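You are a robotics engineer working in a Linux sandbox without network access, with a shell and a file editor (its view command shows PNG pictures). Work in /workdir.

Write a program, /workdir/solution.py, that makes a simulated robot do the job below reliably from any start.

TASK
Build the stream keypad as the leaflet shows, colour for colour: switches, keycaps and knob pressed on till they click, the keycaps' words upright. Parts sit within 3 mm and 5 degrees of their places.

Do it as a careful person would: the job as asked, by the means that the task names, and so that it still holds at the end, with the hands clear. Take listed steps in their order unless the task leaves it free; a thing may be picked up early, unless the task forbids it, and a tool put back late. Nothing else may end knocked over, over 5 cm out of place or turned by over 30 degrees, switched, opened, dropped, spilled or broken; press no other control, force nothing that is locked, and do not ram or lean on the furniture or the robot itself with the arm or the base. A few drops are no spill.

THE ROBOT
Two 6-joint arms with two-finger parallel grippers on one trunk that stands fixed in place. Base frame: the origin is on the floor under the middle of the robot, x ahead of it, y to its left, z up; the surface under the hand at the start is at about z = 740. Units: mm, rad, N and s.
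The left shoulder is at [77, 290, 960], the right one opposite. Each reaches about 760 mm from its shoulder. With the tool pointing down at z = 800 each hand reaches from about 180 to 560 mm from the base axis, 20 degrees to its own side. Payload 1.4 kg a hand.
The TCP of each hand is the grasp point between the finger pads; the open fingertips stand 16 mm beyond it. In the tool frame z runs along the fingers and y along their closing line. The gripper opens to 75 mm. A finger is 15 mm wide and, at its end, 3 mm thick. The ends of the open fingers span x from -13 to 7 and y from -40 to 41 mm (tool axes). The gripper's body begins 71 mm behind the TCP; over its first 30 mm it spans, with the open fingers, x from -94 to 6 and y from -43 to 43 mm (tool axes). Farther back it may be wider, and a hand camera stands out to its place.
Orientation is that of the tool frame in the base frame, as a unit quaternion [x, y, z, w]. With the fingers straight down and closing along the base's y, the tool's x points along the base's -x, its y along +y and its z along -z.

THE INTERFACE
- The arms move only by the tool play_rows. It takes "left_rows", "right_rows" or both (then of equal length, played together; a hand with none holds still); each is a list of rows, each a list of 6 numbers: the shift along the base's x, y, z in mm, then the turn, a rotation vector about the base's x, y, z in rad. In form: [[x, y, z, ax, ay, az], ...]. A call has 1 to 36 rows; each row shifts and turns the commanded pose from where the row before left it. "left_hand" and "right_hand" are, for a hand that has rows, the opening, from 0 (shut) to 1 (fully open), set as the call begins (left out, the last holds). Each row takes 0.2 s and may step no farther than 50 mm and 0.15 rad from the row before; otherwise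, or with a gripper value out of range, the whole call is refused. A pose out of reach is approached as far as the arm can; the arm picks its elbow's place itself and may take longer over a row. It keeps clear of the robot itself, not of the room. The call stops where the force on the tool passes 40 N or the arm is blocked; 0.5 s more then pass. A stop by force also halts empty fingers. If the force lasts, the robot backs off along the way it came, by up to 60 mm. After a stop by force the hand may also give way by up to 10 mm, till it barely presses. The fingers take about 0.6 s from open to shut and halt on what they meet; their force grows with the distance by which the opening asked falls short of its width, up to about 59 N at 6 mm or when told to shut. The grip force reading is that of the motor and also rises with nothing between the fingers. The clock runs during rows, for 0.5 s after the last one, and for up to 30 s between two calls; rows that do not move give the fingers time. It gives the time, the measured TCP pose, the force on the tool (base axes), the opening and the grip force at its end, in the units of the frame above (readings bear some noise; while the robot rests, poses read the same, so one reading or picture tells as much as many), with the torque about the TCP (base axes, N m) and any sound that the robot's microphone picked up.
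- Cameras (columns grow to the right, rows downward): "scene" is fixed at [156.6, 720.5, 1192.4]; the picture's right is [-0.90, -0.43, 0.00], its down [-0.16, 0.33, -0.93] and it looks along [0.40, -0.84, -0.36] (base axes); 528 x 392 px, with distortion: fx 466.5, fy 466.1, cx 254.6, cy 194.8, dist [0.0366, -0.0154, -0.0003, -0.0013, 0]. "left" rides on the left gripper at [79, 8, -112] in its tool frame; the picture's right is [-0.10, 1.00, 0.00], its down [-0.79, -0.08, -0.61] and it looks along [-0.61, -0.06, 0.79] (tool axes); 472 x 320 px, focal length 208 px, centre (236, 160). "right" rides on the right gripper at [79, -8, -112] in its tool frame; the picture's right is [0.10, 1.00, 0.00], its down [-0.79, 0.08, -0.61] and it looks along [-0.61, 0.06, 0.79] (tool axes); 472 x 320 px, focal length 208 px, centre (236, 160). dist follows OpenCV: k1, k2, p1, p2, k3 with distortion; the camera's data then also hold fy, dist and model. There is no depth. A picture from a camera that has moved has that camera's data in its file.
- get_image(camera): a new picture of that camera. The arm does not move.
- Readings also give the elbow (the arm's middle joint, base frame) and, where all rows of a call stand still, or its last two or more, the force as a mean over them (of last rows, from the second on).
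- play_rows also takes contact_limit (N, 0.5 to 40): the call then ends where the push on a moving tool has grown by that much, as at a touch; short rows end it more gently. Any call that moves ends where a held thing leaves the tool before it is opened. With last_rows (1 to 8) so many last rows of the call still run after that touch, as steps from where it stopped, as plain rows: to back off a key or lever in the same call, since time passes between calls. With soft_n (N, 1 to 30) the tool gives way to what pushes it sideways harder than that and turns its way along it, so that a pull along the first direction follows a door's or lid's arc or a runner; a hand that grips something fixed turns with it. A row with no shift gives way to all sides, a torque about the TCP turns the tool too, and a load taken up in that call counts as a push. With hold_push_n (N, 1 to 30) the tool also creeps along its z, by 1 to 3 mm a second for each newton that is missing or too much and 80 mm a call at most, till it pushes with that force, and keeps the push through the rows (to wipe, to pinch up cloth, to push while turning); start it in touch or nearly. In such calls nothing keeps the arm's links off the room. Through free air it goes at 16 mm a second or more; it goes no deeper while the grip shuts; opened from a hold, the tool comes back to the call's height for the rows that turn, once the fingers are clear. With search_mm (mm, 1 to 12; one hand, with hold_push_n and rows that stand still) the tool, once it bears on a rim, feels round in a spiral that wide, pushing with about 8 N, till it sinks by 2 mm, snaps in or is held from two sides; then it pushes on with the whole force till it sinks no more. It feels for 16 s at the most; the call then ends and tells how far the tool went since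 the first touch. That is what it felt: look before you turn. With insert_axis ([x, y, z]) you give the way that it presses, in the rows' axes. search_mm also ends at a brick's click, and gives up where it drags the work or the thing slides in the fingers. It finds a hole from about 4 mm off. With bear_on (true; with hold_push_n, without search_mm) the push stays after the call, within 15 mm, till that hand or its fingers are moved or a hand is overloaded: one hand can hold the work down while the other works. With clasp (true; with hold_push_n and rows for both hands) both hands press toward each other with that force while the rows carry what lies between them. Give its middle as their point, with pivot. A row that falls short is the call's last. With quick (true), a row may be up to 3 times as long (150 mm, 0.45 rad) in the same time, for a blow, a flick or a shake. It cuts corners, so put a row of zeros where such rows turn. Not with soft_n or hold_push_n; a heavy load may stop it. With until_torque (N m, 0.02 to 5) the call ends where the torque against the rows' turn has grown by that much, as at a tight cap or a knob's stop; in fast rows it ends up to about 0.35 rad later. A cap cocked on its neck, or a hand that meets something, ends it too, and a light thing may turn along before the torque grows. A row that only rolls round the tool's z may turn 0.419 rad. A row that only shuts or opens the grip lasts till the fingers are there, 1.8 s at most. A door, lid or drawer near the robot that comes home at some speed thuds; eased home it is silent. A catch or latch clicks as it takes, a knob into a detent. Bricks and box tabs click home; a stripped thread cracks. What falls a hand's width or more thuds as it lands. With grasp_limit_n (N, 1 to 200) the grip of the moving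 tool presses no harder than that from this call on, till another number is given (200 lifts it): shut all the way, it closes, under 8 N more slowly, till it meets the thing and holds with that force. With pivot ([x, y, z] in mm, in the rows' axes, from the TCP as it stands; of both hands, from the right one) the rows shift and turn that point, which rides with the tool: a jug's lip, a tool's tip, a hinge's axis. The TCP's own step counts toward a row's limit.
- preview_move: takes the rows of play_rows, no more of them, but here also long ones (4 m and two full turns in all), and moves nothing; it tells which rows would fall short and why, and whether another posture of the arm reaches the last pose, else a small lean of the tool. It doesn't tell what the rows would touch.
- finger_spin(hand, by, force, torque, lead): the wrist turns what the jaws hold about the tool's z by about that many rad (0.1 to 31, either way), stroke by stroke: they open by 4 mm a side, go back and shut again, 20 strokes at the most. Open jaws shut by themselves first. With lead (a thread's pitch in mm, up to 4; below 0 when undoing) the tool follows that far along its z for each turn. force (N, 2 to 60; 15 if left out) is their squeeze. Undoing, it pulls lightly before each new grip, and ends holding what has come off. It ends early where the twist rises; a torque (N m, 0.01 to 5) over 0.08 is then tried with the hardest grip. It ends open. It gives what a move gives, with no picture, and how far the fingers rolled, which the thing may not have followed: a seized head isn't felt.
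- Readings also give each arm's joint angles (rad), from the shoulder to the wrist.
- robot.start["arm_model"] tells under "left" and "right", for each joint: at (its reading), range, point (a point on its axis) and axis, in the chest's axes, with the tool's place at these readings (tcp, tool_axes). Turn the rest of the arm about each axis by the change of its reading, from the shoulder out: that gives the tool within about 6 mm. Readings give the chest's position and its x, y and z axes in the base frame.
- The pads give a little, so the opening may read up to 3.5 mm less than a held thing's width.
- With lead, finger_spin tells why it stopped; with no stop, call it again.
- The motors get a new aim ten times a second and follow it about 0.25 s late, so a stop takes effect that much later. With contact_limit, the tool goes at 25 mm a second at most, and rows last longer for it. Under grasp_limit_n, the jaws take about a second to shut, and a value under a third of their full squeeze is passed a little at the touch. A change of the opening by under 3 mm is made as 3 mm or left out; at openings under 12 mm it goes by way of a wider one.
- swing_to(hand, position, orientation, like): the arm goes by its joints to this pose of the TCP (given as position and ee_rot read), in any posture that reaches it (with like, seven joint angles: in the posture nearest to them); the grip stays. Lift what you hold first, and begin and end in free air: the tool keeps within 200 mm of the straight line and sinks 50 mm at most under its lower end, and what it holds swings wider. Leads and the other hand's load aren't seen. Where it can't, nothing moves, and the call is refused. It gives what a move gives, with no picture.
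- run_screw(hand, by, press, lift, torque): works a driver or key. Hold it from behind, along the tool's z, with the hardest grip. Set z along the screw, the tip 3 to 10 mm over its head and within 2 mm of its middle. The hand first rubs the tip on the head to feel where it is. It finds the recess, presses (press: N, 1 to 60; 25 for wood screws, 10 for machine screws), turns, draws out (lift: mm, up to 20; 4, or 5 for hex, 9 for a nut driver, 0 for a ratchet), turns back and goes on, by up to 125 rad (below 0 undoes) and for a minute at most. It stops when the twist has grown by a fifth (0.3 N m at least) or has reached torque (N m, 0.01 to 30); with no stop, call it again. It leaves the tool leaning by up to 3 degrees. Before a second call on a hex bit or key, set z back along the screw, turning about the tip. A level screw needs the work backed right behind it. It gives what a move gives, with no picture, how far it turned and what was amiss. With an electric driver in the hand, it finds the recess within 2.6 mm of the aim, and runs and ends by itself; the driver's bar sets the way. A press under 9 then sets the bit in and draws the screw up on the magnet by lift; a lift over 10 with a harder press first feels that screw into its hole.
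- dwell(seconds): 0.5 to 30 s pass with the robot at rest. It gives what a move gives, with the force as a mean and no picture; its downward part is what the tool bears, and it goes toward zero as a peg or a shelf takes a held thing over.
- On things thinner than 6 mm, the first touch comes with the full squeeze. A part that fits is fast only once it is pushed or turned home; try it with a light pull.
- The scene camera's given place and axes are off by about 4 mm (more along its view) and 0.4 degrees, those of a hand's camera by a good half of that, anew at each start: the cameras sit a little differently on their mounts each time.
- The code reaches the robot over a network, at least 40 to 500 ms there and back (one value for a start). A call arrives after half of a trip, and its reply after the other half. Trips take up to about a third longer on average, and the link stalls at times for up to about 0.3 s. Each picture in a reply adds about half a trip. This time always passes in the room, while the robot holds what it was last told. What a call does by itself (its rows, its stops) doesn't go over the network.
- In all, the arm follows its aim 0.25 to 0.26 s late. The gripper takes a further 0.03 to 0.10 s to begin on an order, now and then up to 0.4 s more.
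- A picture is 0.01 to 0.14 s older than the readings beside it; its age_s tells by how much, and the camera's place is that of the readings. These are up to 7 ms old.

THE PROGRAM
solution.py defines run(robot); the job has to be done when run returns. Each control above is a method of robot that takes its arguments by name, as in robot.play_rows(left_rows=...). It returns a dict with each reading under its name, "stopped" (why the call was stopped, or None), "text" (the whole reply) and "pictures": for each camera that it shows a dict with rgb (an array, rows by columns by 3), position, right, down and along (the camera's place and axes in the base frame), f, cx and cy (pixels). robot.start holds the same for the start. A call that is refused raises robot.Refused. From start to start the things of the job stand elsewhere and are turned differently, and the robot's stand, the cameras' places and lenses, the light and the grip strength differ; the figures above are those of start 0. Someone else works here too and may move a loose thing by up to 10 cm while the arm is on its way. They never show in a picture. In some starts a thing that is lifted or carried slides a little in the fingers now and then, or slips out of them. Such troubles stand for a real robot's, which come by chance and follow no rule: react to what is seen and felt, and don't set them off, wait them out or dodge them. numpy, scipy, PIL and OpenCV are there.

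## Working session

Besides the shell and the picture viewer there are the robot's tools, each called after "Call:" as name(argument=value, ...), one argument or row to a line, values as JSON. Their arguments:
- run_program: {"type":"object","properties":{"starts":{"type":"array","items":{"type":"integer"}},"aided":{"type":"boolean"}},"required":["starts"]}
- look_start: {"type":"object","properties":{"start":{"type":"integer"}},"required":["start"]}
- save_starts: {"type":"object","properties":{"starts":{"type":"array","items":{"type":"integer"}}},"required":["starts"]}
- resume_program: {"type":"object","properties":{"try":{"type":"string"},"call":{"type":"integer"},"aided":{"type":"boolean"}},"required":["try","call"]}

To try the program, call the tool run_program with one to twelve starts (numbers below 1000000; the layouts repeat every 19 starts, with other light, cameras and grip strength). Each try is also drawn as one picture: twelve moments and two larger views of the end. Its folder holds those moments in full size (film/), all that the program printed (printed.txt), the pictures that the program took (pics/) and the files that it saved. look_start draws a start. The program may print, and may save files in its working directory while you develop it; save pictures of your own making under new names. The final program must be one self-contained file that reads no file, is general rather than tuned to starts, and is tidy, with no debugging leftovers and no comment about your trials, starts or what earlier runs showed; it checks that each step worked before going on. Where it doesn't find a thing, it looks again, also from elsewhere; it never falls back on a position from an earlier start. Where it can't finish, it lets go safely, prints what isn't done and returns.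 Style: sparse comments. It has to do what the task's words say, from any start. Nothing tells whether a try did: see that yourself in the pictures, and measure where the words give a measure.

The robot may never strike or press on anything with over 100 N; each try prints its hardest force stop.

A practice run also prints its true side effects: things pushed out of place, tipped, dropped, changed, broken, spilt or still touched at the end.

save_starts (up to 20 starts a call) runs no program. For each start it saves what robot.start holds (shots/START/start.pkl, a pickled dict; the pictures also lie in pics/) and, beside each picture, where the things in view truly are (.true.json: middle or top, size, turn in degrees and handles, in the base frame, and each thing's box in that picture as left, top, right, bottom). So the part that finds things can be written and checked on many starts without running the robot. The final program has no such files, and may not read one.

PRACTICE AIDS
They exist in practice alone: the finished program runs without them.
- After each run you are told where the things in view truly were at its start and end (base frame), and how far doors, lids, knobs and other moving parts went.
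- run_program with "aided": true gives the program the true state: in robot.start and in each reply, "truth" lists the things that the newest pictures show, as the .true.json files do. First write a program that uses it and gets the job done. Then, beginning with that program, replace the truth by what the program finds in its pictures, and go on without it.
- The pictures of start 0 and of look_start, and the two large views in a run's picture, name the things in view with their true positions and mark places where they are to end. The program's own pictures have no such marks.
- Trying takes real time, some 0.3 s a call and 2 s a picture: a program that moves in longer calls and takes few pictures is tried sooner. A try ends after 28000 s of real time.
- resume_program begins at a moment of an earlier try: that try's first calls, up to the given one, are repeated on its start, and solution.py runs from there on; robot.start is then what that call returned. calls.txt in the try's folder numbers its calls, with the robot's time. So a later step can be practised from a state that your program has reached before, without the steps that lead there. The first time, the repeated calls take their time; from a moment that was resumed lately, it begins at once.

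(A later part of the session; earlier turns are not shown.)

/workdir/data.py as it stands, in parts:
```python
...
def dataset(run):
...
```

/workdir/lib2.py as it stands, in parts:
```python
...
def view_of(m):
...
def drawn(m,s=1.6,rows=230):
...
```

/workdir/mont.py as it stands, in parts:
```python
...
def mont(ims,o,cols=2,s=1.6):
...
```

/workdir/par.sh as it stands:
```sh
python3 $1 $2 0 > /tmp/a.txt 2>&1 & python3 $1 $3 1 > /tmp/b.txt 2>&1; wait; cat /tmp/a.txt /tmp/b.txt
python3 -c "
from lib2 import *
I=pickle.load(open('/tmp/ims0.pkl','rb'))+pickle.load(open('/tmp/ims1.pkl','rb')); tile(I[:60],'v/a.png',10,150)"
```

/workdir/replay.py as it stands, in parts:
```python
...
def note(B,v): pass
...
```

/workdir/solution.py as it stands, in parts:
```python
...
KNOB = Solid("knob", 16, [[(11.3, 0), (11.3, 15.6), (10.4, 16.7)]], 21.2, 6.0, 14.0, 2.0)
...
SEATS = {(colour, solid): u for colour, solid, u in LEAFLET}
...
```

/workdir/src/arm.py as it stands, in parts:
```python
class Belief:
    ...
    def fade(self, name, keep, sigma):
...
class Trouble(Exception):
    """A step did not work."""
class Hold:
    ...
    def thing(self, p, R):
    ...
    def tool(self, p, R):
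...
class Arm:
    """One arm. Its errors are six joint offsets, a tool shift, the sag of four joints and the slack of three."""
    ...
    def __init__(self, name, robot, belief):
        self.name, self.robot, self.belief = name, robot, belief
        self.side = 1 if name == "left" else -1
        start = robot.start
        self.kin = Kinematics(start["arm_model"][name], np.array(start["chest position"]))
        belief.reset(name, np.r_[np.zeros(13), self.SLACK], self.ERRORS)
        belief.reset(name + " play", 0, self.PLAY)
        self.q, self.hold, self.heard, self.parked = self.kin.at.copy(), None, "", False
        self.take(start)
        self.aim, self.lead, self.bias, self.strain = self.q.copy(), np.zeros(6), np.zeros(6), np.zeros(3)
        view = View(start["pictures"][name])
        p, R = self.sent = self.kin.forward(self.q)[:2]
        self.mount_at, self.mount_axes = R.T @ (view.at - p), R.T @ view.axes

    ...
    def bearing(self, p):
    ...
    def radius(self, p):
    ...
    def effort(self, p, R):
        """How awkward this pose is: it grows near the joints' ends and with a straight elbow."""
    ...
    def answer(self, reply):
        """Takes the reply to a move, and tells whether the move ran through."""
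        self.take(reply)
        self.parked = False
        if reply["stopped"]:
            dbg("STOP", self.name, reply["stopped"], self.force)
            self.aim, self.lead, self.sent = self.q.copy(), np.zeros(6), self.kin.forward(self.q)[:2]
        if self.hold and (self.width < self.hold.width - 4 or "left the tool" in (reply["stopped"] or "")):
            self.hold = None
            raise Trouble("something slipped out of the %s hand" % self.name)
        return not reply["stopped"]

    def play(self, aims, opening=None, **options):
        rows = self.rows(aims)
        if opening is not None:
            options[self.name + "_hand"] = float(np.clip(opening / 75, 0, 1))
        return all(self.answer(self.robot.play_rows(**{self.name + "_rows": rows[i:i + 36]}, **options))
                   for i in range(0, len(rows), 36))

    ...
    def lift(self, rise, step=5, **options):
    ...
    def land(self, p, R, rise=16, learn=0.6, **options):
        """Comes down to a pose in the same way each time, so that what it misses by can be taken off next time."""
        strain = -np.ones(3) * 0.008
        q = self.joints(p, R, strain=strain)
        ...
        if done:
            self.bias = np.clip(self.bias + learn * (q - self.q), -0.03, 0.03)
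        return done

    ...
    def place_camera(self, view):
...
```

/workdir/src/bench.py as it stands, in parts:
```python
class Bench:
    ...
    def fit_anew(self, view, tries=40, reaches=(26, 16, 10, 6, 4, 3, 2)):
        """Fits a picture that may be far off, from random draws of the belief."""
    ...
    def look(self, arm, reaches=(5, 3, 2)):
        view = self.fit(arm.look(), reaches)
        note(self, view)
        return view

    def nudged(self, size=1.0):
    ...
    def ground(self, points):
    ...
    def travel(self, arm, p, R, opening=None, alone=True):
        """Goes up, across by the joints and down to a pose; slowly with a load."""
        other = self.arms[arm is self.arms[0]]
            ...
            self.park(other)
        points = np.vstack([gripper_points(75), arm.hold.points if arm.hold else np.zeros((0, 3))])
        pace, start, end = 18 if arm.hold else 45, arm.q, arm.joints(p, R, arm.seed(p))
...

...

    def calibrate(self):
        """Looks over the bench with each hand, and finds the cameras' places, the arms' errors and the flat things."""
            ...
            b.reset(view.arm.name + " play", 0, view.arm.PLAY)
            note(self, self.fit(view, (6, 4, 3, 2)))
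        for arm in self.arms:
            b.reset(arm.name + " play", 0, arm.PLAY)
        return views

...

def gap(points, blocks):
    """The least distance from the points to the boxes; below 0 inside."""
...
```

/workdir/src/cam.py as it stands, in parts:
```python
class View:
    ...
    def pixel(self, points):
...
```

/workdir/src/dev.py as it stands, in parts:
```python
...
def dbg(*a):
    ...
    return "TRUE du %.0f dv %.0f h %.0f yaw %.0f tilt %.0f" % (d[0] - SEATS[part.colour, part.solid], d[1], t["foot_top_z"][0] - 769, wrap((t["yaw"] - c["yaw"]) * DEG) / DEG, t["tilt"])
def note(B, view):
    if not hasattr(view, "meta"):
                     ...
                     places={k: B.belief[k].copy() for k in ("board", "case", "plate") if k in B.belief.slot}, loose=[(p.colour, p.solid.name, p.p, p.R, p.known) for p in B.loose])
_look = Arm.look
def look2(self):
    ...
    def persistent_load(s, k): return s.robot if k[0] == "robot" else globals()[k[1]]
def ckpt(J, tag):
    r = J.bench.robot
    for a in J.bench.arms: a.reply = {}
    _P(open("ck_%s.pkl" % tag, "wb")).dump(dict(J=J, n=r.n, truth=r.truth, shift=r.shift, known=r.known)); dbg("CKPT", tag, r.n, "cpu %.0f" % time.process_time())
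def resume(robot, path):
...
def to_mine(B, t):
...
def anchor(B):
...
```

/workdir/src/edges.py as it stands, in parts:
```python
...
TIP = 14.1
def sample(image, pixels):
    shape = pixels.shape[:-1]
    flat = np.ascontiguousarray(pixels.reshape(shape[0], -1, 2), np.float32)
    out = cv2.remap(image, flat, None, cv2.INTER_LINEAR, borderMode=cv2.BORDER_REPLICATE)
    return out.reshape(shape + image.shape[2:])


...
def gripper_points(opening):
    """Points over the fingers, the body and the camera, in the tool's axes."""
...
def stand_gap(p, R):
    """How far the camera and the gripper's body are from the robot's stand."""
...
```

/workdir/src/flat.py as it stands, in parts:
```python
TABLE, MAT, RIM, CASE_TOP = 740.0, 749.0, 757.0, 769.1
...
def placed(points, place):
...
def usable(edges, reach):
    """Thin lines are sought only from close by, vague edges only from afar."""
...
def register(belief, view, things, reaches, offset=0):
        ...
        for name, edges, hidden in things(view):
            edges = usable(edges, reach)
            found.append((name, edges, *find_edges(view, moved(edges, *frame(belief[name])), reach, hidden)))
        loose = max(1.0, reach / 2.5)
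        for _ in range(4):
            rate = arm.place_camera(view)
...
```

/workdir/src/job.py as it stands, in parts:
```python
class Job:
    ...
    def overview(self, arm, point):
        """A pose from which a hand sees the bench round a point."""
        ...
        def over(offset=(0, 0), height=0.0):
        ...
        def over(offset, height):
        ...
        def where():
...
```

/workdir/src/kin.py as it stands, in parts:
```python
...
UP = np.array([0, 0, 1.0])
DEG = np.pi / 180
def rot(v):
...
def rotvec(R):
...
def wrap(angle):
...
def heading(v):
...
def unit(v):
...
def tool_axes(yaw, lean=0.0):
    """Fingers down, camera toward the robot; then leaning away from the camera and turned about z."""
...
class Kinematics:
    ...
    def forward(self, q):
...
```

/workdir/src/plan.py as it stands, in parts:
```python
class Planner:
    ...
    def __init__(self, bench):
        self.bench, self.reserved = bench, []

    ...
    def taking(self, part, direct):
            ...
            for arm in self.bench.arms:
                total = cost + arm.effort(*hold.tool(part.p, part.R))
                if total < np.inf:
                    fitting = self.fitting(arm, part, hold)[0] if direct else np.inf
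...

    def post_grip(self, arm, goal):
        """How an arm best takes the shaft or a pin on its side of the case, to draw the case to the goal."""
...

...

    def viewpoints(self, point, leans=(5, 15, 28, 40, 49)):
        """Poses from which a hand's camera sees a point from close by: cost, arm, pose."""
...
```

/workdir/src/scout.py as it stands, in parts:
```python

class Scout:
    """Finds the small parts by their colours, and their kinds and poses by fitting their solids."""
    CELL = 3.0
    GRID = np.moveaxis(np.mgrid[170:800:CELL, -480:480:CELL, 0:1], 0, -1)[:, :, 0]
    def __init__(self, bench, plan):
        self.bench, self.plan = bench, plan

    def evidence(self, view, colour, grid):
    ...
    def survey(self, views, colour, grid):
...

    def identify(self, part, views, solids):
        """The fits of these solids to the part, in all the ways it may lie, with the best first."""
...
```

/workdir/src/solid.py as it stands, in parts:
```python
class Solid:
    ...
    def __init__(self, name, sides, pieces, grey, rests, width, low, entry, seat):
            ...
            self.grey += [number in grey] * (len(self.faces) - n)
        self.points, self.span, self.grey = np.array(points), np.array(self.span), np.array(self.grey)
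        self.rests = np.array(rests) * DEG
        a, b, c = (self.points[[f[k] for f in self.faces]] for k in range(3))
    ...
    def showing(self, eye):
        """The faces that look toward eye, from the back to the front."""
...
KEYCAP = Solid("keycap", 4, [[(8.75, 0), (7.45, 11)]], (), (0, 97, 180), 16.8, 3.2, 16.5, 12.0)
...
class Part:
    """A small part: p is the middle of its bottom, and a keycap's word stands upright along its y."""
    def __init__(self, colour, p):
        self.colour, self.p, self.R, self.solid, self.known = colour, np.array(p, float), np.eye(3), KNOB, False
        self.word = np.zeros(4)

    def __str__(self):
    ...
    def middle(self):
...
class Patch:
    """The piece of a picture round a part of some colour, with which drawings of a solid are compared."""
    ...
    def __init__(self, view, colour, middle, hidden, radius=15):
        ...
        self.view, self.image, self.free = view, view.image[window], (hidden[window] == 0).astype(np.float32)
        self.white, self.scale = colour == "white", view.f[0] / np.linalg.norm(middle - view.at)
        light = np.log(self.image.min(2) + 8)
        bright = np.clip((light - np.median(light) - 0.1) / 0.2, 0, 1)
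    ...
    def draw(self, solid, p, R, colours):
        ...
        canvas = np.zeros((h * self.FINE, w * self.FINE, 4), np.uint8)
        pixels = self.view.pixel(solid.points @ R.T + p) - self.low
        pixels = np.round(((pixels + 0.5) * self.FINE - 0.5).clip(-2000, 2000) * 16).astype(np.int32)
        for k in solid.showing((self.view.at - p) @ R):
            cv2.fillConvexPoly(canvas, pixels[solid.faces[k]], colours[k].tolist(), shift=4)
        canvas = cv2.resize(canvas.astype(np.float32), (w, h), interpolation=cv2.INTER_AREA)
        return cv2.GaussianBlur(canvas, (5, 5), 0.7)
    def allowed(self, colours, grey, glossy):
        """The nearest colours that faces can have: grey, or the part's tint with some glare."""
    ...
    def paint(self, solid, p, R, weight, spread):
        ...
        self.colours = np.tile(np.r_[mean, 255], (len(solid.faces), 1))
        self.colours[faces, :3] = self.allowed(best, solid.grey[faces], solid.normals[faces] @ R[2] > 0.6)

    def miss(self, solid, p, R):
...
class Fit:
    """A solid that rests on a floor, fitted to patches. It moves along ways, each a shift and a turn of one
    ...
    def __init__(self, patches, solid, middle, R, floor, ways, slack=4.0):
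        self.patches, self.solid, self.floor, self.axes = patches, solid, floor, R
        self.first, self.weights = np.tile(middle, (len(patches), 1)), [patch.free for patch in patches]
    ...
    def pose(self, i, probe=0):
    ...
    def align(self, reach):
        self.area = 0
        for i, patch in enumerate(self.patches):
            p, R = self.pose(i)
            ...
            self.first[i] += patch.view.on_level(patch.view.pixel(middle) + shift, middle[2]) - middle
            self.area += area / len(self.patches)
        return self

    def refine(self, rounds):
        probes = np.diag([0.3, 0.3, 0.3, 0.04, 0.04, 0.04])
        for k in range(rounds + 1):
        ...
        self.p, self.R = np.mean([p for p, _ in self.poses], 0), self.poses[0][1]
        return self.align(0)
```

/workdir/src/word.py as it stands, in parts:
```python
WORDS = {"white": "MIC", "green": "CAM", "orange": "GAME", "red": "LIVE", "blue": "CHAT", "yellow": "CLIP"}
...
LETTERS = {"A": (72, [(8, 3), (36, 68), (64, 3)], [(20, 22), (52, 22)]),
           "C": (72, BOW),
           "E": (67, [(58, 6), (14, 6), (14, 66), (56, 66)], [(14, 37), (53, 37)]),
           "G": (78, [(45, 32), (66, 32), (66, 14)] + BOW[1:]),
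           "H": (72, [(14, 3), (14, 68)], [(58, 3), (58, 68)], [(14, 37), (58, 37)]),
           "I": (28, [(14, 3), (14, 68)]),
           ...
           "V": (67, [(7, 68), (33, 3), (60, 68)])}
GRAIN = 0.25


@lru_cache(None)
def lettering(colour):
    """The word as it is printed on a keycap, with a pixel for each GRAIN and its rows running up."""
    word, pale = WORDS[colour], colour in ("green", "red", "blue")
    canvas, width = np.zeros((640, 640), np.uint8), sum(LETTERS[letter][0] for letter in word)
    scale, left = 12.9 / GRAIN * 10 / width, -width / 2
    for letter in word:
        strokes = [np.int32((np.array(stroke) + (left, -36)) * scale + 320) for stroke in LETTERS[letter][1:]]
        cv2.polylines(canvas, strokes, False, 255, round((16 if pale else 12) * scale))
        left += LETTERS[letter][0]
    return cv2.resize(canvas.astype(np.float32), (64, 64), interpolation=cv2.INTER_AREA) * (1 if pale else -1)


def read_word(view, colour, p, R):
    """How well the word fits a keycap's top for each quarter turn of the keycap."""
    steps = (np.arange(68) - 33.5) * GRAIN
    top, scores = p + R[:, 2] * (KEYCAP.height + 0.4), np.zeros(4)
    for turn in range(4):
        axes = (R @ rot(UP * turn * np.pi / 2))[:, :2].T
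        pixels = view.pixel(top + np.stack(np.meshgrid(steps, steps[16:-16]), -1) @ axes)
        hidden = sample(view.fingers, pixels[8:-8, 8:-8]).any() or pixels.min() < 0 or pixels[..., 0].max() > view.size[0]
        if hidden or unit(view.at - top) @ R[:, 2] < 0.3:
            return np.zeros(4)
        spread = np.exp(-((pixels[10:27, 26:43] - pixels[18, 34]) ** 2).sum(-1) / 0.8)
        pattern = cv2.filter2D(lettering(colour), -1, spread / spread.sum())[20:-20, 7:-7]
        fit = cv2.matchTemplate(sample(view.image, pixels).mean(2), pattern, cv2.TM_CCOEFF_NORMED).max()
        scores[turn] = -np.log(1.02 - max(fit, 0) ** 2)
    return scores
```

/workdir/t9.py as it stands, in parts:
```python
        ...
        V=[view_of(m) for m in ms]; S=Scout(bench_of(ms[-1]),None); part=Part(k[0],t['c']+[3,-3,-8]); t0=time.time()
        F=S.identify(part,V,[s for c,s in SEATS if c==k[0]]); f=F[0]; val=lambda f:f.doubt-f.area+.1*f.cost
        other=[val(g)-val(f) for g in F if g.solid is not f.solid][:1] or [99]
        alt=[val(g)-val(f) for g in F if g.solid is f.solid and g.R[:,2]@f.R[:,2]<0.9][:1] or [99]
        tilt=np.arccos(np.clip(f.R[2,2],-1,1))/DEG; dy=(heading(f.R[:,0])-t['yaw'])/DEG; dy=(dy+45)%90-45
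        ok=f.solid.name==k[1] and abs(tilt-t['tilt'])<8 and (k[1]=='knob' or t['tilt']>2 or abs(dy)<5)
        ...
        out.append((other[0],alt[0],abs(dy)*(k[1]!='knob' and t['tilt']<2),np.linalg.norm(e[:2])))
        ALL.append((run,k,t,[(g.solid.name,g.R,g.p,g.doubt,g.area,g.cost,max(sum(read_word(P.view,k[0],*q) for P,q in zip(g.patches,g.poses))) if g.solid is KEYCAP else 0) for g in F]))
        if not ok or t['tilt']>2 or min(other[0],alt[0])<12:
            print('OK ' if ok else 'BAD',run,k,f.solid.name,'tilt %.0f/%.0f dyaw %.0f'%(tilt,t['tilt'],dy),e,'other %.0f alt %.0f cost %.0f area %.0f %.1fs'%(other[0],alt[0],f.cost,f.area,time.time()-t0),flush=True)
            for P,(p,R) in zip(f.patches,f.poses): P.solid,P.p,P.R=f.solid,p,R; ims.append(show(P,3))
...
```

```bash
cd /workdir && cp -r src old/src_$(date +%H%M) && python3 - <<'E'
import re
s=open('src/solid.py').read()
s=s.replace('''        self.points, self.span, self.grey = np.array(points), np.array(self.span), np.array(self.grey)
''','''        self.word = len(self.faces) if name == "keycap" else None
        for column in (self.faces, self.span, self.grey) if self.word else ():
            column.append(column[1])
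        self.points, self.span, self.grey = np.array(points), np.array(self.span), np.array(self.grey)
''')
s=s.replace('''        self.white, self.scale = colour == "white", view.f[0] / np.linalg.norm(middle - view.at)
''','''        self.colour, self.white, self.scale = colour, colour == "white", view.f[0] / np.linalg.norm(middle - view.at)
''')
s=s.replace('''        pixels = self.view.pixel(solid.points @ R.T + p) - self.low
        pixels = np.round(((pixels + 0.5) * self.FINE - 0.5).clip(-2000, 2000) * 16).astype(np.int32)
        for k in solid.showing((self.view.at - p) @ R):
            cv2.fillConvexPoly(canvas, pixels[solid.faces[k]], colours[k].tolist(), shift=4)
''','''
        def project(points):
            pixels = self.view.pixel(points @ R.T + p) - self.low
            return np.round(((pixels + 0.5) * self.FINE - 0.5).clip(-2000, 2000) * 16).astype(np.int32)

        corners = project(solid.points)
        for k in solid.showing((self.view.at - p) @ R):
            for face in project(bars(self.colour)) if k == solid.word else [corners[solid.faces[k]]]:
                cv2.fillConvexPoly(canvas, face, colours[k].tolist(), shift=4)
''')
s=s.replace('''        self.colours[faces, :3] = self.allowed(best, solid.grey[faces], solid.normals[faces] @ R[2] > 0.6)
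''','''        glossy = (solid.normals[faces] @ R[2] > 0.6) | (faces == solid.word)
        self.colours[faces, :3] = self.allowed(best, solid.grey[faces], glossy)
''')
s=s.replace('''    def refine(self, rounds):
''','''    def read(self):
        """The word's scores for each quarter turn."""
        if self.solid is not KEYCAP:
            return np.zeros(4)
        return sum(read_word(patch.view, patch.colour, *self.pose(i))[0] for i, patch in enumerate(self.patches))

    def turn_to_word(self):
        self.axes = self.axes @ rot(UP * self.read().argmax() * np.pi / 2)
        return self

    def refine(self, rounds):
''')
open('src/solid.py','w').write(s)
s=open('src/word.py').read()
s=s[:s.index('@lru_cache')]+'''@lru_cache(None)
def bars(colour):
    """The strokes of a keycap's word as rectangles on its top."""
    word, out = WORDS[colour], []
    width, half = sum(LETTERS[letter][0] for letter in word), 8 if colour in PALE else 6
    left = -width / 2
    for letter in word:
        for stroke in LETTERS[letter][1:]:
            stroke = np.array(stroke) + (left, -36)
            for a, b in zip(stroke, stroke[1:]):
                along = unit(b - a) * half
                side = along[::-1] * (-1, 1)
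                out.append([a - along / 2 - side, b + along / 2 - side, b + along / 2 + side, a - along / 2 + side])
        left += LETTERS[letter][0]
    return np.insert(np.array(out) * 12.9 / width, 2, WORD_HEIGHT, axis=2)


@lru_cache(None)
def lettering(colour):
    """The word as it is printed on a keycap, with a pixel for each GRAIN and its rows running up."""
    canvas = np.zeros((640, 640), np.uint8)
    for bar in bars(colour):
        cv2.fillConvexPoly(canvas, np.int32(bar[:, :2] * 10 / GRAIN + 320), 255)
    return cv2.resize(canvas.astype(np.float32), (64, 64), interpolation=cv2.INTER_AREA) * (1 if colour in PALE else -1)


def read_word(view, colour, p, R, reach=7):
    """How well the word fits a keycap's top for each quarter turn of the keycap, and at which shifts."""
    top, scores, shifts = p + R[:, 2] * WORD_HEIGHT, np.zeros(4), np.zeros((4, 3))
    grid = np.stack(np.meshgrid(*[(np.arange(-n - reach, n + reach) + 0.5) * GRAIN for n in (25, 12)]), -1)
    for turn in range(4 * (unit(view.at - top) @ R[:, 2] > 0.3)):
        axes = (R @ rot(UP * turn * np.pi / 2))[:, :2].T
        pixels = view.pixel(top + grid @ axes)
        inner = pixels[reach:-reach, reach:-reach]
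        if sample(view.fingers, inner).any() or inner.min() < 0 or inner[..., 0].max() > view.size[0]:
            return scores * 0, shifts
        spread = np.exp(-((inner[4:21, 17:34] - inner[12, 25]) ** 2).sum(-1) / 0.8)
        pattern = cv2.filter2D(lettering(colour), -1, spread / spread.sum())[20:-20, 7:-7]
        _, fit, _, at = cv2.minMaxLoc(cv2.matchTemplate(sample(view.image, pixels).mean(2), pattern, cv2.TM_CCOEFF_NORMED))
        scores[turn], shifts[turn] = -np.log(1.02 - max(fit, 0) ** 2), (np.array(at) - reach) * GRAIN @ axes
    return scores, shifts
'''
s=s.replace('GRAIN = 0.25\n','PALE, GRAIN, WORD_HEIGHT = ("green", "red", "blue"), 0.25, 11.4\n')
s=s.replace('range(4 * (unit(view.at - top) @ R[:, 2] > 0.3))','range(4) if unit(view.at - top) @ R[:, 2] > 0.3 else ()')
open('src/word.py','w').write(s)
s=open('src/scout.py').read()
s=s[:s.index('    def identify')]+'''    def locate(self, part, views, reach):
        """The likeliest middle of a part within this reach of where it was."""
        n = int(reach / self.CELL) + 12
        around = part.middle() * [1, 1, 0] + np.moveaxis(np.mgrid[-n:n + 1, -n:n + 1, 0:1], 0, -1)[:, :, 0] * self.CELL
        far = np.linalg.norm(around - around[n, n], axis=-1)
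        score = cv2.GaussianBlur(self.survey(views, part.colour, around)[0], (0, 0), 1) - 0.3 * (far / reach) ** 2
        spot = around.reshape(-1, 3)[score.argmax()]
        return spot + UP * (self.bench.ground(spot) + 8)

    def by_word(self, patches, spot, floor):
        """The fit of an upright keycap that its word alone suggests."""
        p, tried = np.r_[spot[:2], floor], []
        for yaw in np.arange(0, 90, 7.5) * DEG:
            read = [read_word(patch.view, patch.colour, p, rot(UP * yaw), 36) for patch in patches]
            tried += [(sum(scores[k] for scores, _ in read), yaw + k * np.pi / 2, [(s[k], d[k]) for s, d in read]) for k in range(4)]
        _, yaw, found = max(tried, key=lambda t: t[0])
        fit = Fit(patches, KEYCAP, spot, rot(UP * yaw), floor, TURNS[2:]).align(8)
        for i, (score, shift) in enumerate(found):
            fit.first[i] = spot + shift if score > 0.5 else fit.first[i]
        return fit

    def identify(self, part, views, solids):
        """The fits of these solids to the part, in all the ways it may lie, with the best first."""
        spot, fits = self.locate(part, views, 25), []
        floor = spot[2] - 8
        patches = [Patch(view, part.colour, spot, view.fingers, 18) for view in views]
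        for solid in solids:
            tried = []
            for tilt in (*solid.rests, 0.55, 1.1, 2.5):
                for turn in np.arange(0, 2 * np.pi / (solid.sides if tilt in (0, np.pi) else 1), np.pi / (6 if tilt else 12)):
                    fit = Fit(patches, solid, spot, rot(UP * turn) @ rot([tilt, 0, 0]), floor, TURNS[2 * (tilt in solid.rests):])
                    fit.doubt = 0 if tilt == 0 else 10 + 5 * (tilt not in solid.rests) + 20 * (tilt > 2)
                    tried.append(fit.align(8))
            tried.sort(key=lambda fit: fit.doubt - fit.area)
            chosen = []
            for fit in tried:
                if not any(other.axes[:, 2] @ fit.axes[:, 2] > 0.9 for other in chosen) and (len(chosen) < 4 or fit.doubt == 0):
                    chosen.append(fit)
            if solid is KEYCAP:
                chosen.append(self.by_word(patches, spot, floor))
            fits += [fit.turn_to_word().refine(3).turn_to_word().refine(3) for fit in chosen]
        for fit in fits:
            fit.word = fit.read()
            fit.merit = fit.area - 0.1 * fit.cost - fit.doubt + 60 * fit.word[0] / len(views)
        return sorted(fits, key=lambda fit: -fit.merit)
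'''
s=s.replace('''

class Scout:''','''

TURNS = np.diag([0, 0, 0, 0.2, 0.2, 0.2])[3:]


class Scout:''')
open('src/scout.py','w').write(s)
s=open('src/solid.py').read()
s=s.replace("self.patches, self.solid, self.floor, self.axes = patches, solid, floor, R","self.patches, self.solid, self.floor, self.axes, self.doubt = patches, solid, floor, R, 0")
open('src/solid.py','w').write(s)
s=open('t9.py').read()
s=s.replace("val=lambda f:f.doubt-f.area+.1*f.cost","val=lambda f:-f.merit")
s=s.replace("dy=(dy+45)%90-45","dy=(dy+45)%90-45 if k[1]!='keycap' else (dy+180)%360-180")
s=s.replace("max(sum(read_word(P.view,k[0],*q) for P,q in zip(g.patches,g.poses))) if g.solid is KEYCAP else 0","g.word[0],g.merit")
s=s.replace("if not ok or t['tilt']>2 or min(other[0],alt[0])<12:","if not ok or t['tilt']>2 or min(other[0],alt[0])<12 or (k[1]=='keycap' and f.word[0]-f.word[1:].max()<0.6):")
s=s.replace("'other %.0f","f.word*10,'other %.0f")
open('t9.py','w').write(s)
E
time bash par.sh t9.py 0,1,2,3,4,5,6,7,8,9 10,11,12,13,14,15,16,17,18 | cut -c1-190
```

```text
OK  040_start0 ('blue', 'switch') switch tilt 97/98 dyaw 1 [1.9 0.2 0.4] [0. 0. 0. 0.] other 58 alt 39 cost 841 area 154 1.9s
BAD 040_start0 ('blue', 'keycap') keycap tilt 30/38 dyaw 173 [ 3.8 -3.7 -1.5] [ 3.  -0.   8.3  0.2] other 95 alt 63 cost 866 area 329 2.0s
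BAD 040_start1 ('blue', 'switch') keycap tilt 19/0 dyaw 1 [36.3 -9.2  0.2] [ 7.3  0.   6.  -0. ] other 43 alt 7 cost 959 area 187 1.8s
OK  040_start2 ('orange', 'keycap') keycap tilt 0/0 dyaw 0 [-0.1  0.3  0.5] [11.3 -0.3  7.3 -0.2] other 93 alt 120 cost 478 area 307 2.2s
OK  040_start7 ('green', 'switch') switch tilt 97/98 dyaw -3 [ 3.2 -0.1  0.4] [0. 0. 0. 0.] other 179 alt 18 cost 693 area 38 2.1s
OK  040_start7 ('orange', 'switch') switch tilt 97/98 dyaw 1 [ 0.1 -1.2  0.4] [0. 0. 0. 0.] other 21 alt 34 cost 1340 area 242 2.2s
BAD 040_start9 ('orange', 'switch') keycap tilt 0/0 dyaw -1 [ 0.5 11.8 -2.5] [5.7 1.2 4.2 1.8] other 3 alt 72 cost 836 area 288 1.8s
OK  040_start10 ('red', 'keycap') keycap tilt 29/36 dyaw 176 [ 1.1 -5.5 -1.7] [0. 0. 0. 0.] other 87 alt 36 cost 652 area 297 1.6s
OK  040_start11 ('white', 'keycap') keycap tilt 30/30 dyaw 1 [ 0.3 -0.3  0.3] [37.4 -0.1  0.6  0.2] other 99 alt 163 cost 541 area 176 1.1s
[[21.37, 43.94, 93.3, 99.0, 203.52, 226.03], [21.44, 36.41, 91.9, 101.01, 185.37, 220.56], [0.0, 0.0, 0.15, 0.38, 1.17, 1.77], [0.23, 0.3, 0.79, 1.34, 5.58, 15.99]]
OK  041_start16 ('yellow', 'switch') switch tilt 0/0 dyaw -1 [-0.3  8.8  0.4] [0. 0. 0. 0.] other 1 alt 96 cost 972 area 234 1.9s
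OK  041_start16 ('blue', 'switch') switch tilt 0/0 dyaw 1 [-0.1  4.4  0.4] [0. 0. 0. 0.] other 11 alt 111 cost 828 area 229 2.1s
OK  041_start16 ('orange', 'keycap') keycap tilt 0/0 dyaw -1 [1.3 8.3 0.5] [8.3 0.1 7.6 0. ] other 107 alt 82 cost 849 area 328 2.1s
OK  041_start16 ('orange', 'switch') switch tilt 0/0 dyaw -0 [-1.8 11.2  0.4] [0. 0. 0. 0.] other 6 alt 104 cost 487 area 219 1.9s
BAD 041_start18 ('orange', 'switch') keycap tilt 0/0 dyaw -2 [ 4.4 13.4 -2.5] [8.9 0.9 5.2 1.9] other 16 alt 90 cost 793 area 274 2.1s
OK  041_start25 ('teal', 'knob') knob tilt 0/0 dyaw 19 [ 3.1 -0.7  0.4] [0. 0. 0. 0.] other 99 alt 3 cost 727 area 501 1.0s
[[6.95, 24.74, 93.54, 99.0, 209.97, 239.35], [21.66, 38.15, 99.0, 101.88, 204.21, 232.5], [0.0, 0.0, 0.18, 0.45, 1.23, 1.72], [0.15, 0.25, 0.81, 1.26, 7.04, 12.68]]
real	3m34.637s
user	6m52.185s
sys	0m1.959s
```

```bash
cd /workdir && sed -i 's|fit.merit = fit.area - 0.1 \* fit.cost - fit.doubt + 60 \* fit.word\[0\] / len(views)|fit.merit = fit.area - 0.1 * fit.cost - fit.doubt + 80 * max(fit.word[0] / len(views) - 0.5, 0)|' src/scout.py && cat > t11.py <<'E'
from data import *
ims=[]
for run,k in (('040_start1',('blue','switch')),('041_start16',('orange','switch')),('041_start18',('orange','switch')),('040_start9',('orange','switch'))):
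    M=dataset(run)
    for m in M:
        if m.get('inspect')==k:
            im=drawn(m); v=view_of(m); 
            for kk,t in m['true'].items(): cv2.circle(im,tuple(int(x) for x in v.pixel(t['c']).clip(-999,999)*1.6),4,(0,255,0) if kk==k else (0,0,255),-1)
            ims.append(im); print(run,m['n'],m['tally'],m['true'][k]['c'],m['places']['board'],m['arm'])
mont(ims,'v/a.png',2,1)
E
python3 t11.py
```

```text
040_start1 26 {'board': (173, 17), 'case': (217, 41), 'plate': (38, 0)} [547.9 213.2 757. ] [624.   15.5  -1.6] left
040_start1 29 {'board': (312, 52), 'case': (144, 22), 'plate': (34, 0)} [547.8 213.  757. ] [624.   15.3  -1.6] left
041_start16 27 {'board': (70, 26), 'case': (0, 0), 'plate': (0, 0)} [301.9 232.8 748. ] [518.8  26.6  -1.6] right
041_start16 29 {'board': (16, 10), 'case': (0, 0), 'plate': (0, 0)} [301.9 233.  748. ] [518.9  26.9  -1.6] right
041_start18 59 {'board': (89, 45), 'case': (186, 90), 'plate': (0, 0)} [278.5  42.3 748. ] [514.2  81.3  -1.6] right
041_start18 62 {'board': (152, 24), 'case': (4, 0), 'plate': (0, 0)} [278.5  42.3 748. ] [514.2  81.2  -1.6] right
040_start9 38 {'board': (63, 18), 'case': (0, 0), 'plate': (0, 0)} [316.   81.8 748. ] [516.8 -34.9  -1.6] right
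040_start9 40 {'board': (192, 30), 'case': (31, 11), 'plate': (0, 0)} [315.9  81.6 748. ] [516.7 -35.1  -1.6] right
```

View /workdir/v/a.png

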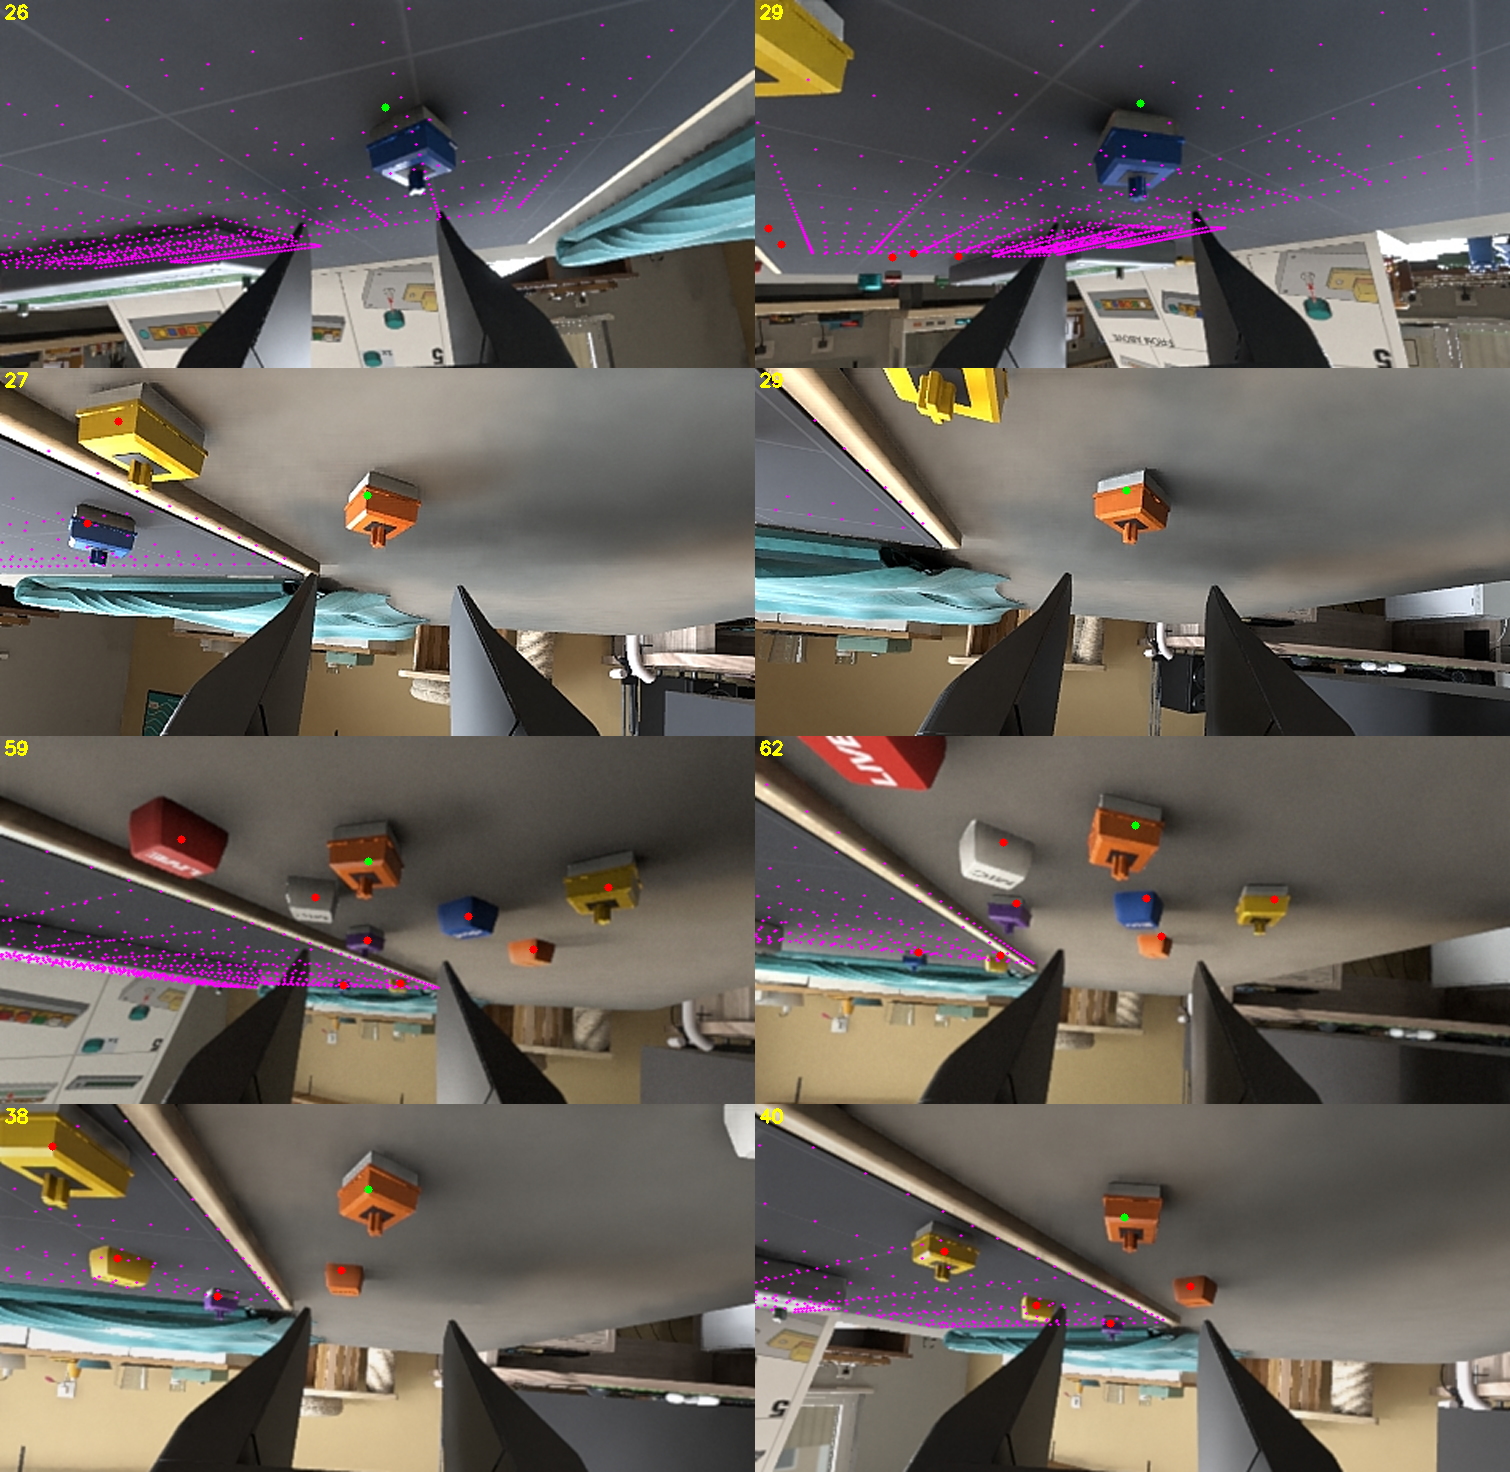

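```bash
cd /workdir && python3 - <<'E'
def sub(f,*pairs):
    s=open(f).read()
    for a,b in zip(pairs[::2],pairs[1::2]):
        assert s.count(a)==1,(f,a,s.count(a)); s=s.replace(a,b)
    open(f,'w').write(s)
open('ed.py','w').write('''def sub(f,*pairs):
    f='/workdir/src/'+f+'.py'; s=open(f).read()
    for a,b in zip(pairs[::2],pairs[1::2]):
        assert s.count(a)==1,(f,a,s.count(a)); s=s.replace(a,b)
    open(f,'w').write(s)
def between(f,a,b,new):
    f='/workdir/src/'+f+'.py'; s=open(f).read(); assert s.count(a)==1,(a,s.count(a)); i=s.index(a); j=s.index(b,i+1) if b else len(s)
    open(f,'w').write(s[:i]+new+s[j:])
''')
from ed import *
sub('dev','def note(B, view):','def dbg_note(B, view):','def ckpt(J, tag):','def dbg_ckpt(J, tag):')
s=open('src/job.py').read().replace(' ckpt(',' dbg_ckpt('); open('src/job.py','w').write(s)
sub('flat','''            edges = usable(edges, reach)
            found''','''            edges = usable(edges, reach)
            sight = view.at - placed(edges[:, :3], belief[name])
            edges = edges[sight[:, 2] > 0.17 * np.linalg.norm(sight, axis=1)]
            found''')
sub('edges','''    shape = pixels.shape[:-1]
''','''    shape = pixels.shape[:-1]
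    if not pixels.size:
        return np.zeros(shape + image.shape[2:], image.dtype)
''')
sub('bench','''        view = self.fit(arm.look(), reaches)
        note(self, view)
        return view
''','''        b, view = self.belief, arm.look()
        before = b.mean.copy(), b.cov.copy()
        if not fitted(self.fit(view, reaches)):
            dbg("  refit", view.tally)
            b.mean, b.cov = before
            b.fade(arm.name + " play", 1, 2 * arm.PLAY)
            self.fit_anew(view, 10, (12, 8, 5, 3, 2))
            dbg("  refitted", view.tally)
            if not fitted(view):
                b.mean, b.cov = before
                arm.place_camera(view)
        dbg_note(self, view)
        return view
''','''            note(self, self.fit(view, (6, 4, 3, 2)))
''','''            self.fit(view, (6, 4, 3, 2))
            dbg_note(self, view)
''','''        points = np.vstack([gripper_points(75)''','''        if arm.adrift:
            arm.lift(20)
            arm.resume()
        points = np.vstack([gripper_points(75)''','''    def calibrate(self):''','''    def overview(self, point, arm=None):
        """Looks at the bench round a point."""
        arm = arm or min(self.arms, key=lambda arm: arm.radius(point))
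        R = tool_axes(arm.bearing(point) / 2, np.clip((arm.radius(point) - 400) / 500, 0, 0.6))
        p = point - R @ [-0.33, 0, 0.94] * 230 - R @ arm.mount_at
        while stand_gap(p, R) < 20:
            p[0] += 10
        self.travel(arm, p, R, 75)
        return self.look(arm, (12, 8, 5, 3, 2))

    def calibrate(self):''','''def gap(points''','''def fitted(view, *names):
    """Whether the edges in view, of these things or of all, lie where they should."""
    seen, good = np.sum([view.tally[name] for name in names or view.tally], 0)
    return good >= 0.5 * seen - 10


def gap(points''')
sub('arm','''self.q, self.hold, self.heard, self.parked = self.kin.at.copy(), None, "", False''','''self.q, self.hold, self.heard, self.parked, self.adrift = self.kin.at.copy(), None, "", False, False''',
'''            self.aim, self.lead, self.sent = self.q.copy(), np.zeros(6), self.kin.forward(self.q)[:2]
''','''            self.aim, self.lead, self.sent = self.q.copy(), np.zeros(6), self.kin.forward(self.q)[:2]
            self.adrift = True
''','''    def play(self, aims''','''    def resume(self):
        """After a stop the commanded pose is unknown; a swing to where the tool is sets it again."""
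        p, R = self.sent = self.kin.forward(self.q)[:2]
        self.aim, self.lead, self.adrift = self.q.copy(), np.zeros(6), False
        self.answer(self.robot.swing_to(hand=self.name, position=p.tolist(), orientation=Rotation.from_matrix(R).as_quat().tolist(),
                                        like=self.reply[self.name + "_joint angles"]))

    def clicked(self):
        return self.heard.rfind("snap") > self.heard.rfind("pop")

    def play(self, aims''','''            self.bias = np.clip(self.bias + learn * (q - self.q), -0.03, 0.03)
''','''            self.bias = np.clip(self.bias + learn * (not self.adrift) * (q - self.q), -0.03, 0.03)
''')
sub('solid','''        self.colour, self.p, self.R, self.solid, self.known = colour, np.array(p, float), np.eye(3), KNOB, False
        self.word = np.zeros(4)
''','''        self.colour, self.p, self.R, self.solid, self.known = colour, np.array(p, float), np.eye(3), KNOB, False
        self.word, self.tries = np.zeros(4), 0
''','''        self.area = 0
        for i, patch''','''        self.areas = []
        for i, patch''','''            self.area += area / len(self.patches)
        return self
''','''            self.areas.append(area)
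        self.area = np.mean(self.areas)
        return self
''')
between('plan','    def viewpoints',None,'''    def viewpoint(self, point, views):
        """The arm and pose from which to see a point from close by, and from another side than in these views."""
        blocks, options = self.bench.blocks(), []
        for arm, turn, lean in product(self.bench.arms, np.arange(-80, 81, 20) * DEG, np.array((0, 10, 20, 30, 40, 49)) * DEG):
            R = tool_axes(arm.bearing(point) + turn, lean)
            sight, points = R @ [-0.21, 0, 0.978], gripper_points(60) @ R.T
            eye = R @ arm.mount_at
            distance = (eye[2] - points[:, 2].min() + 18) / -sight[2]
            while gap(points + point - sight * distance - eye, blocks) < 12 or stand_gap(point - sight * distance - eye, R) < 10:
                distance += 5
            cost = distance / -sight[2] / 40 + 1.5 * abs(lean - 0.35) + 0.2 * abs(turn) + 0.5 * arm.parked
            cost += max(-arm.side * point[1], 0) / 100
            cost += sum(3 * max(0.55 - np.linalg.norm(sight - unit(point - view.at)), 0) for view in views)
            options.append((cost, arm, point - sight * distance - eye, R))
        best = (np.inf,)
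        for cost, arm, p, R in sorted(options, key=lambda option: option[0]):
            if cost < best[0]:
                best = min(best, (cost + arm.effort(p, R), arm, p, R), key=lambda option: option[0])
        if best[0] == np.inf:
            raise Trouble("no camera gets near %s" % np.round(point))
        return best[1:]
''')
sub('plan','''        self.bench, self.reserved = bench, []''','''        self.bench, self.reserved, self.chance = bench, [], np.random.default_rng(0)''',
'''                total = cost + arm.effort(*hold.tool(part.p, part.R))
''','''                total = cost + arm.effort(*hold.tool(part.p, part.R)) + min(part.tries, 4) * self.chance.uniform(0, 0.5)
''','''    def post_grip(self''','''    def pressing(self, top):
        """The arm and pose for pushing down on a point with the fingertips."""
        options = []
        for arm, turn, lean in product(self.bench.arms, (0, -np.pi / 2, np.pi / 2), np.arange(0, 36, 5) * DEG):
            R = tool_axes(wrap(2 * self.bench.belief["case"][2] + np.pi) / 2 + turn, lean)
            p = top - R @ [min(30 * lean, 5.9), 0, TIP]
            cost = arm.effort(p, R) + arm.radius(top) / 100 + 2 * lean + 0.3 * abs(turn) + 0.3 * arm.parked
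            options.append((cost + self.chance.uniform(0, 0.2), arm, p, R))
        return min(options, key=lambda option: option[0])[1:]

    def post_grip(self''')
sub('scout','''        self.bench, self.plan = bench, plan
''','''        self.bench, self.plan, self.empty, self.last = bench, plan, [], {}

    def solids(self, colour):
        return [solid for other, solid in SEATS if other == colour and (colour, solid) not in self.bench.mounted]

    def distances(self, point):
        return np.linalg.norm((self.GRID - point)[..., :2], axis=-1)
''','''    def locate(self''','''    def note(self, views, skip=None):
        """Brings the list of loose parts up to date with these pictures, and gives how well they show the bench."""
        bench, seen = self.bench, 0
        for colour in filter(self.solids, ("white", *HUES)):
            score, seen = self.survey(views, colour, self.GRID)
            for part in [part for part in bench.loose if part.colour == colour]:
                near = self.distances(part.middle()) < 14
                if part is not skip and colour != "white" and near.any() and seen[near].min() > 0.5:
                    peak = np.where(near, score, -1).argmax()
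                    part.p[:2] += (self.GRID.reshape(-1, 3)[peak] - part.middle())[:2] * (not part.known)
                    if score.flat[peak] < 0.05:
                        self.lose(part)
                        continue
                score[self.distances(part.middle()) < 24] = 0
            for other, point in self.empty:
                score[self.distances(point) < 18 * (other == colour)] = 0
            while True:
                missing = len(self.solids(colour)) > sum(part.colour == colour for part in bench.loose)
                if score.max() < (0.15 if missing else 1 if colour == "white" else 0.45):
                    break
                spot = self.GRID.reshape(-1, 3)[score.argmax()]
                bench.loose.append(Part(colour, spot + UP * bench.ground(spot)))
                dbg("  noted", colour, spot, "%.2f" % score.max())
                score[self.distances(spot) < 24] = 0
        return seen

    def lose(self, part):
        dbg("  lost", part.colour, part.p)
        self.last[part.colour] = part.p
        if part in self.bench.loose:
            self.bench.loose.remove(part)

    def find(self, colour, solid):
        """A loose part with its pose. Where it is missing, looks first round its last place and then all over."""
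        bench, seen = self.bench, 0
        for _ in range(16):
            parts = [part for part in bench.loose if part.colour == colour and (part.solid is solid or not part.known)]
            for part in sorted(parts, key=lambda part: not part.known):
                if self.inspect(part) and part.solid is solid:
                    return part
            reach = np.minimum(*(self.distances(arm.kin.point[0]) for arm in bench.arms))
            odds = 0.03 + np.exp(-(self.distances(self.last.get(colour, np.array([400, 0, 0]))) / 120) ** 2)
            odds *= np.exp(-3 * seen) * (reach < 640) * (self.GRID[..., 0] > 220)
            point = self.GRID.reshape(-1, 3)[np.where(reach < 600, cv2.blur(odds, (40, 40)), 0).argmax()]
            dbg("  search", colour, point)
            seen = seen + self.note([bench.overview(point + UP * MAT)])
        self.empty = []
        for part in bench.loose:
            part.known &= part.colour != colour
        raise Trouble("the %s %s is not to be seen" % (colour, solid.name))

    def inspect(self, part):
        """Looks at a part from close by till its kind and pose are clear, and tells whether it is there at all."""
        bench, views = self.bench, []
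        while len(views) < 5:
            arm, p, R = self.plan.viewpoint(part.middle(), views)
            bench.travel(arm, p, R, 60)
            views.append(bench.look(arm, (8, 5, 3, 2)))
            best, *others = self.identify(part, views, self.solids(part.colour))
            rivals = [fit.merit for fit in others if fit.solid is not best.solid or fit.R[:, 2] @ best.R[:, 2] < 0.9]
            legible = best.solid is not KEYCAP or best.R[2, 2] < 0.97 or best.word[0] - best.word[1:].max() > 0.9
            dbg_fit(bench, part, views, best, rivals)
            if best.areas[-1] < -60 or (len(views) > 1 and best.area < 0) or (
                    len(views) > 2 and part.colour == "white" and best.word[0] < 1.5 and not self.last.get("white") is None and False):
                self.empty.append((part.colour, part.middle()))
                self.lose(part)
                self.note(views[-1:])
                return False
            part.solid, (part.p, part.R), part.word = best.solid, best.poses[-1], best.word
            if len(views) > 1 and legible and best.merit > max(rivals, default=-np.inf) + 25:
                break
        part.known = True
        self.note(views, part)
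        return True

    def track(self, part, view, hold=None):
        """Corrects a part's pose by one picture; fingers that have shut on it have turned and centred it."""
        middle, R, ways = part.middle(), part.R, TURNS[2:] / 2
        if hold:
            p, held = hold.thing(view.p, view.R)
            across = unit(view.R[:, 1] * [1, 1, 0])
            middle = middle + across * ((p + held @ part.solid.middle - middle) @ across)
            R, ways = rot(UP * rotvec(held @ R.T)[2]) @ R, [np.r_[2 * np.cross(across, UP), 0, 0, 0], np.r_[0, 0, 0, 0.01 * UP]]
        patch = Patch(view, part.colour, middle, view.fingers, 18)
        fit = Fit([patch], part.solid, middle, R, part.points()[:, 2].min(), ways, 0.3 if hold else 4).refine(5)
        if not hold:
            moved = Fit([patch], part.solid, middle, R, fit.floor, ways).align(10).refine(5)
            fit = max(fit, moved, key=lambda fit: fit.merit())
        dbg_track(self.bench, part, view, fit, hold)
        if fit.area < -30:
            self.lose(part)
            raise Trouble("the %s is no longer where it was" % part)
        part.p, part.R, part.word = fit.p, fit.R, part.word + fit.read()

    def locate(self''','''        for fit in fits:
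            fit.word = fit.read()
            fit.merit = fit.area - 0.1 * fit.cost - fit.doubt + 80 * max(fit.word[0] / len(views) - 0.5, 0)
''','','''            fit = max(fit, moved, key=lambda fit: fit.merit())''','''            fit = max(fit, moved, key=lambda fit: fit.merit)''','part.word + fit.read()','part.word + fit.word',
'''            if best.areas[-1] < -60 or (len(views) > 1 and best.area < 0) or (
                    len(views) > 2 and part.colour == "white" and best.word[0] < 1.5 and not self.last.get("white") is None and False):
''','''            blank = part.colour == "white" and len(views) > 2 and best.word[0] < 1.5 and not self.anyhow
            if best.areas[-1] < -60 or (len(views) > 1 and best.area < 0) or blank:
''','''self.bench, self.plan, self.empty, self.last = bench, plan, [], {}''','''self.bench, self.plan, self.empty, self.last, self.anyhow = bench, plan, [], {}, False''','''        self.empty = []
''','''        self.empty, self.anyhow = [], self.anyhow or colour == "white"
''')
sub('solid','''        return self.align(0)
''','''        self.word = self.read()
        self.merit = self.align(0).area - 0.1 * self.cost - self.doubt + 80 * max(self.word[0] / len(self.patches) - 0.5, 0)
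        return self
''')
sub('dev','''_look = Arm.look''','''def dbg_true(B, colour, solid, p, R):
    t = B.robot.known.get((colour, solid.name))
    if not t: return ""
    if B.robot.shift is None: anchor(B)
    c, yaw = to_mine(B, t); e = p + R @ solid.middle - c; dy = (heading(R[:, 0]) - yaw) / DEG; dy = (dy + 180) % 360 - 180 if solid is KEYCAP else (dy + 45) % 90 - 45
    return "| ERR %s dyaw %.0f tilt %.0f/%.0f" % (e[:2], dy, np.arccos(np.clip(R[2, 2], -1, 1)) / DEG, t["tilt"])
def dbg_fit(B, part, views, best, rivals):
    views[-1].meta["inspect"] = (part.colour, best.solid.name); views[-1].meta["fit"] = (part.colour, best.solid.name, *best.poses[-1])
    dbg("  seen", part.colour, best.solid.name, views[-1].arm.name, best.poses[-1][0], "areas", np.round(best.areas), "margin %.0f" % (best.merit - max(rivals, default=0)), best.word if best.solid is KEYCAP else "", dbg_true(B, part.colour, best.solid, *best.poses[-1]))
def dbg_track(B, part, view, fit, hold):
    view.meta["fit"] = (part.colour, part.solid.name, fit.p, fit.R); view.meta["held"] = hold is not None
    dbg("  track", fit.p - part.p, "%.1f" % (rotvec(fit.R @ part.R.T)[2] / DEG), "area %.0f" % fit.area, fit.word if part.solid is KEYCAP else "", list(view.tally.values()), dbg_true(B, part.colour, part.solid, fit.p, fit.R))
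_look = Arm.look''','''    for a in J.bench.arms: a.reply = {}
''','''    for a in J.bench.arms: a.reply = {k: v for k, v in a.reply.items() if k not in ("pictures", "truth")}
''')
E
grep -n "swing_to" -r old/*.py x*.py | head
```

```text
(no output)
```

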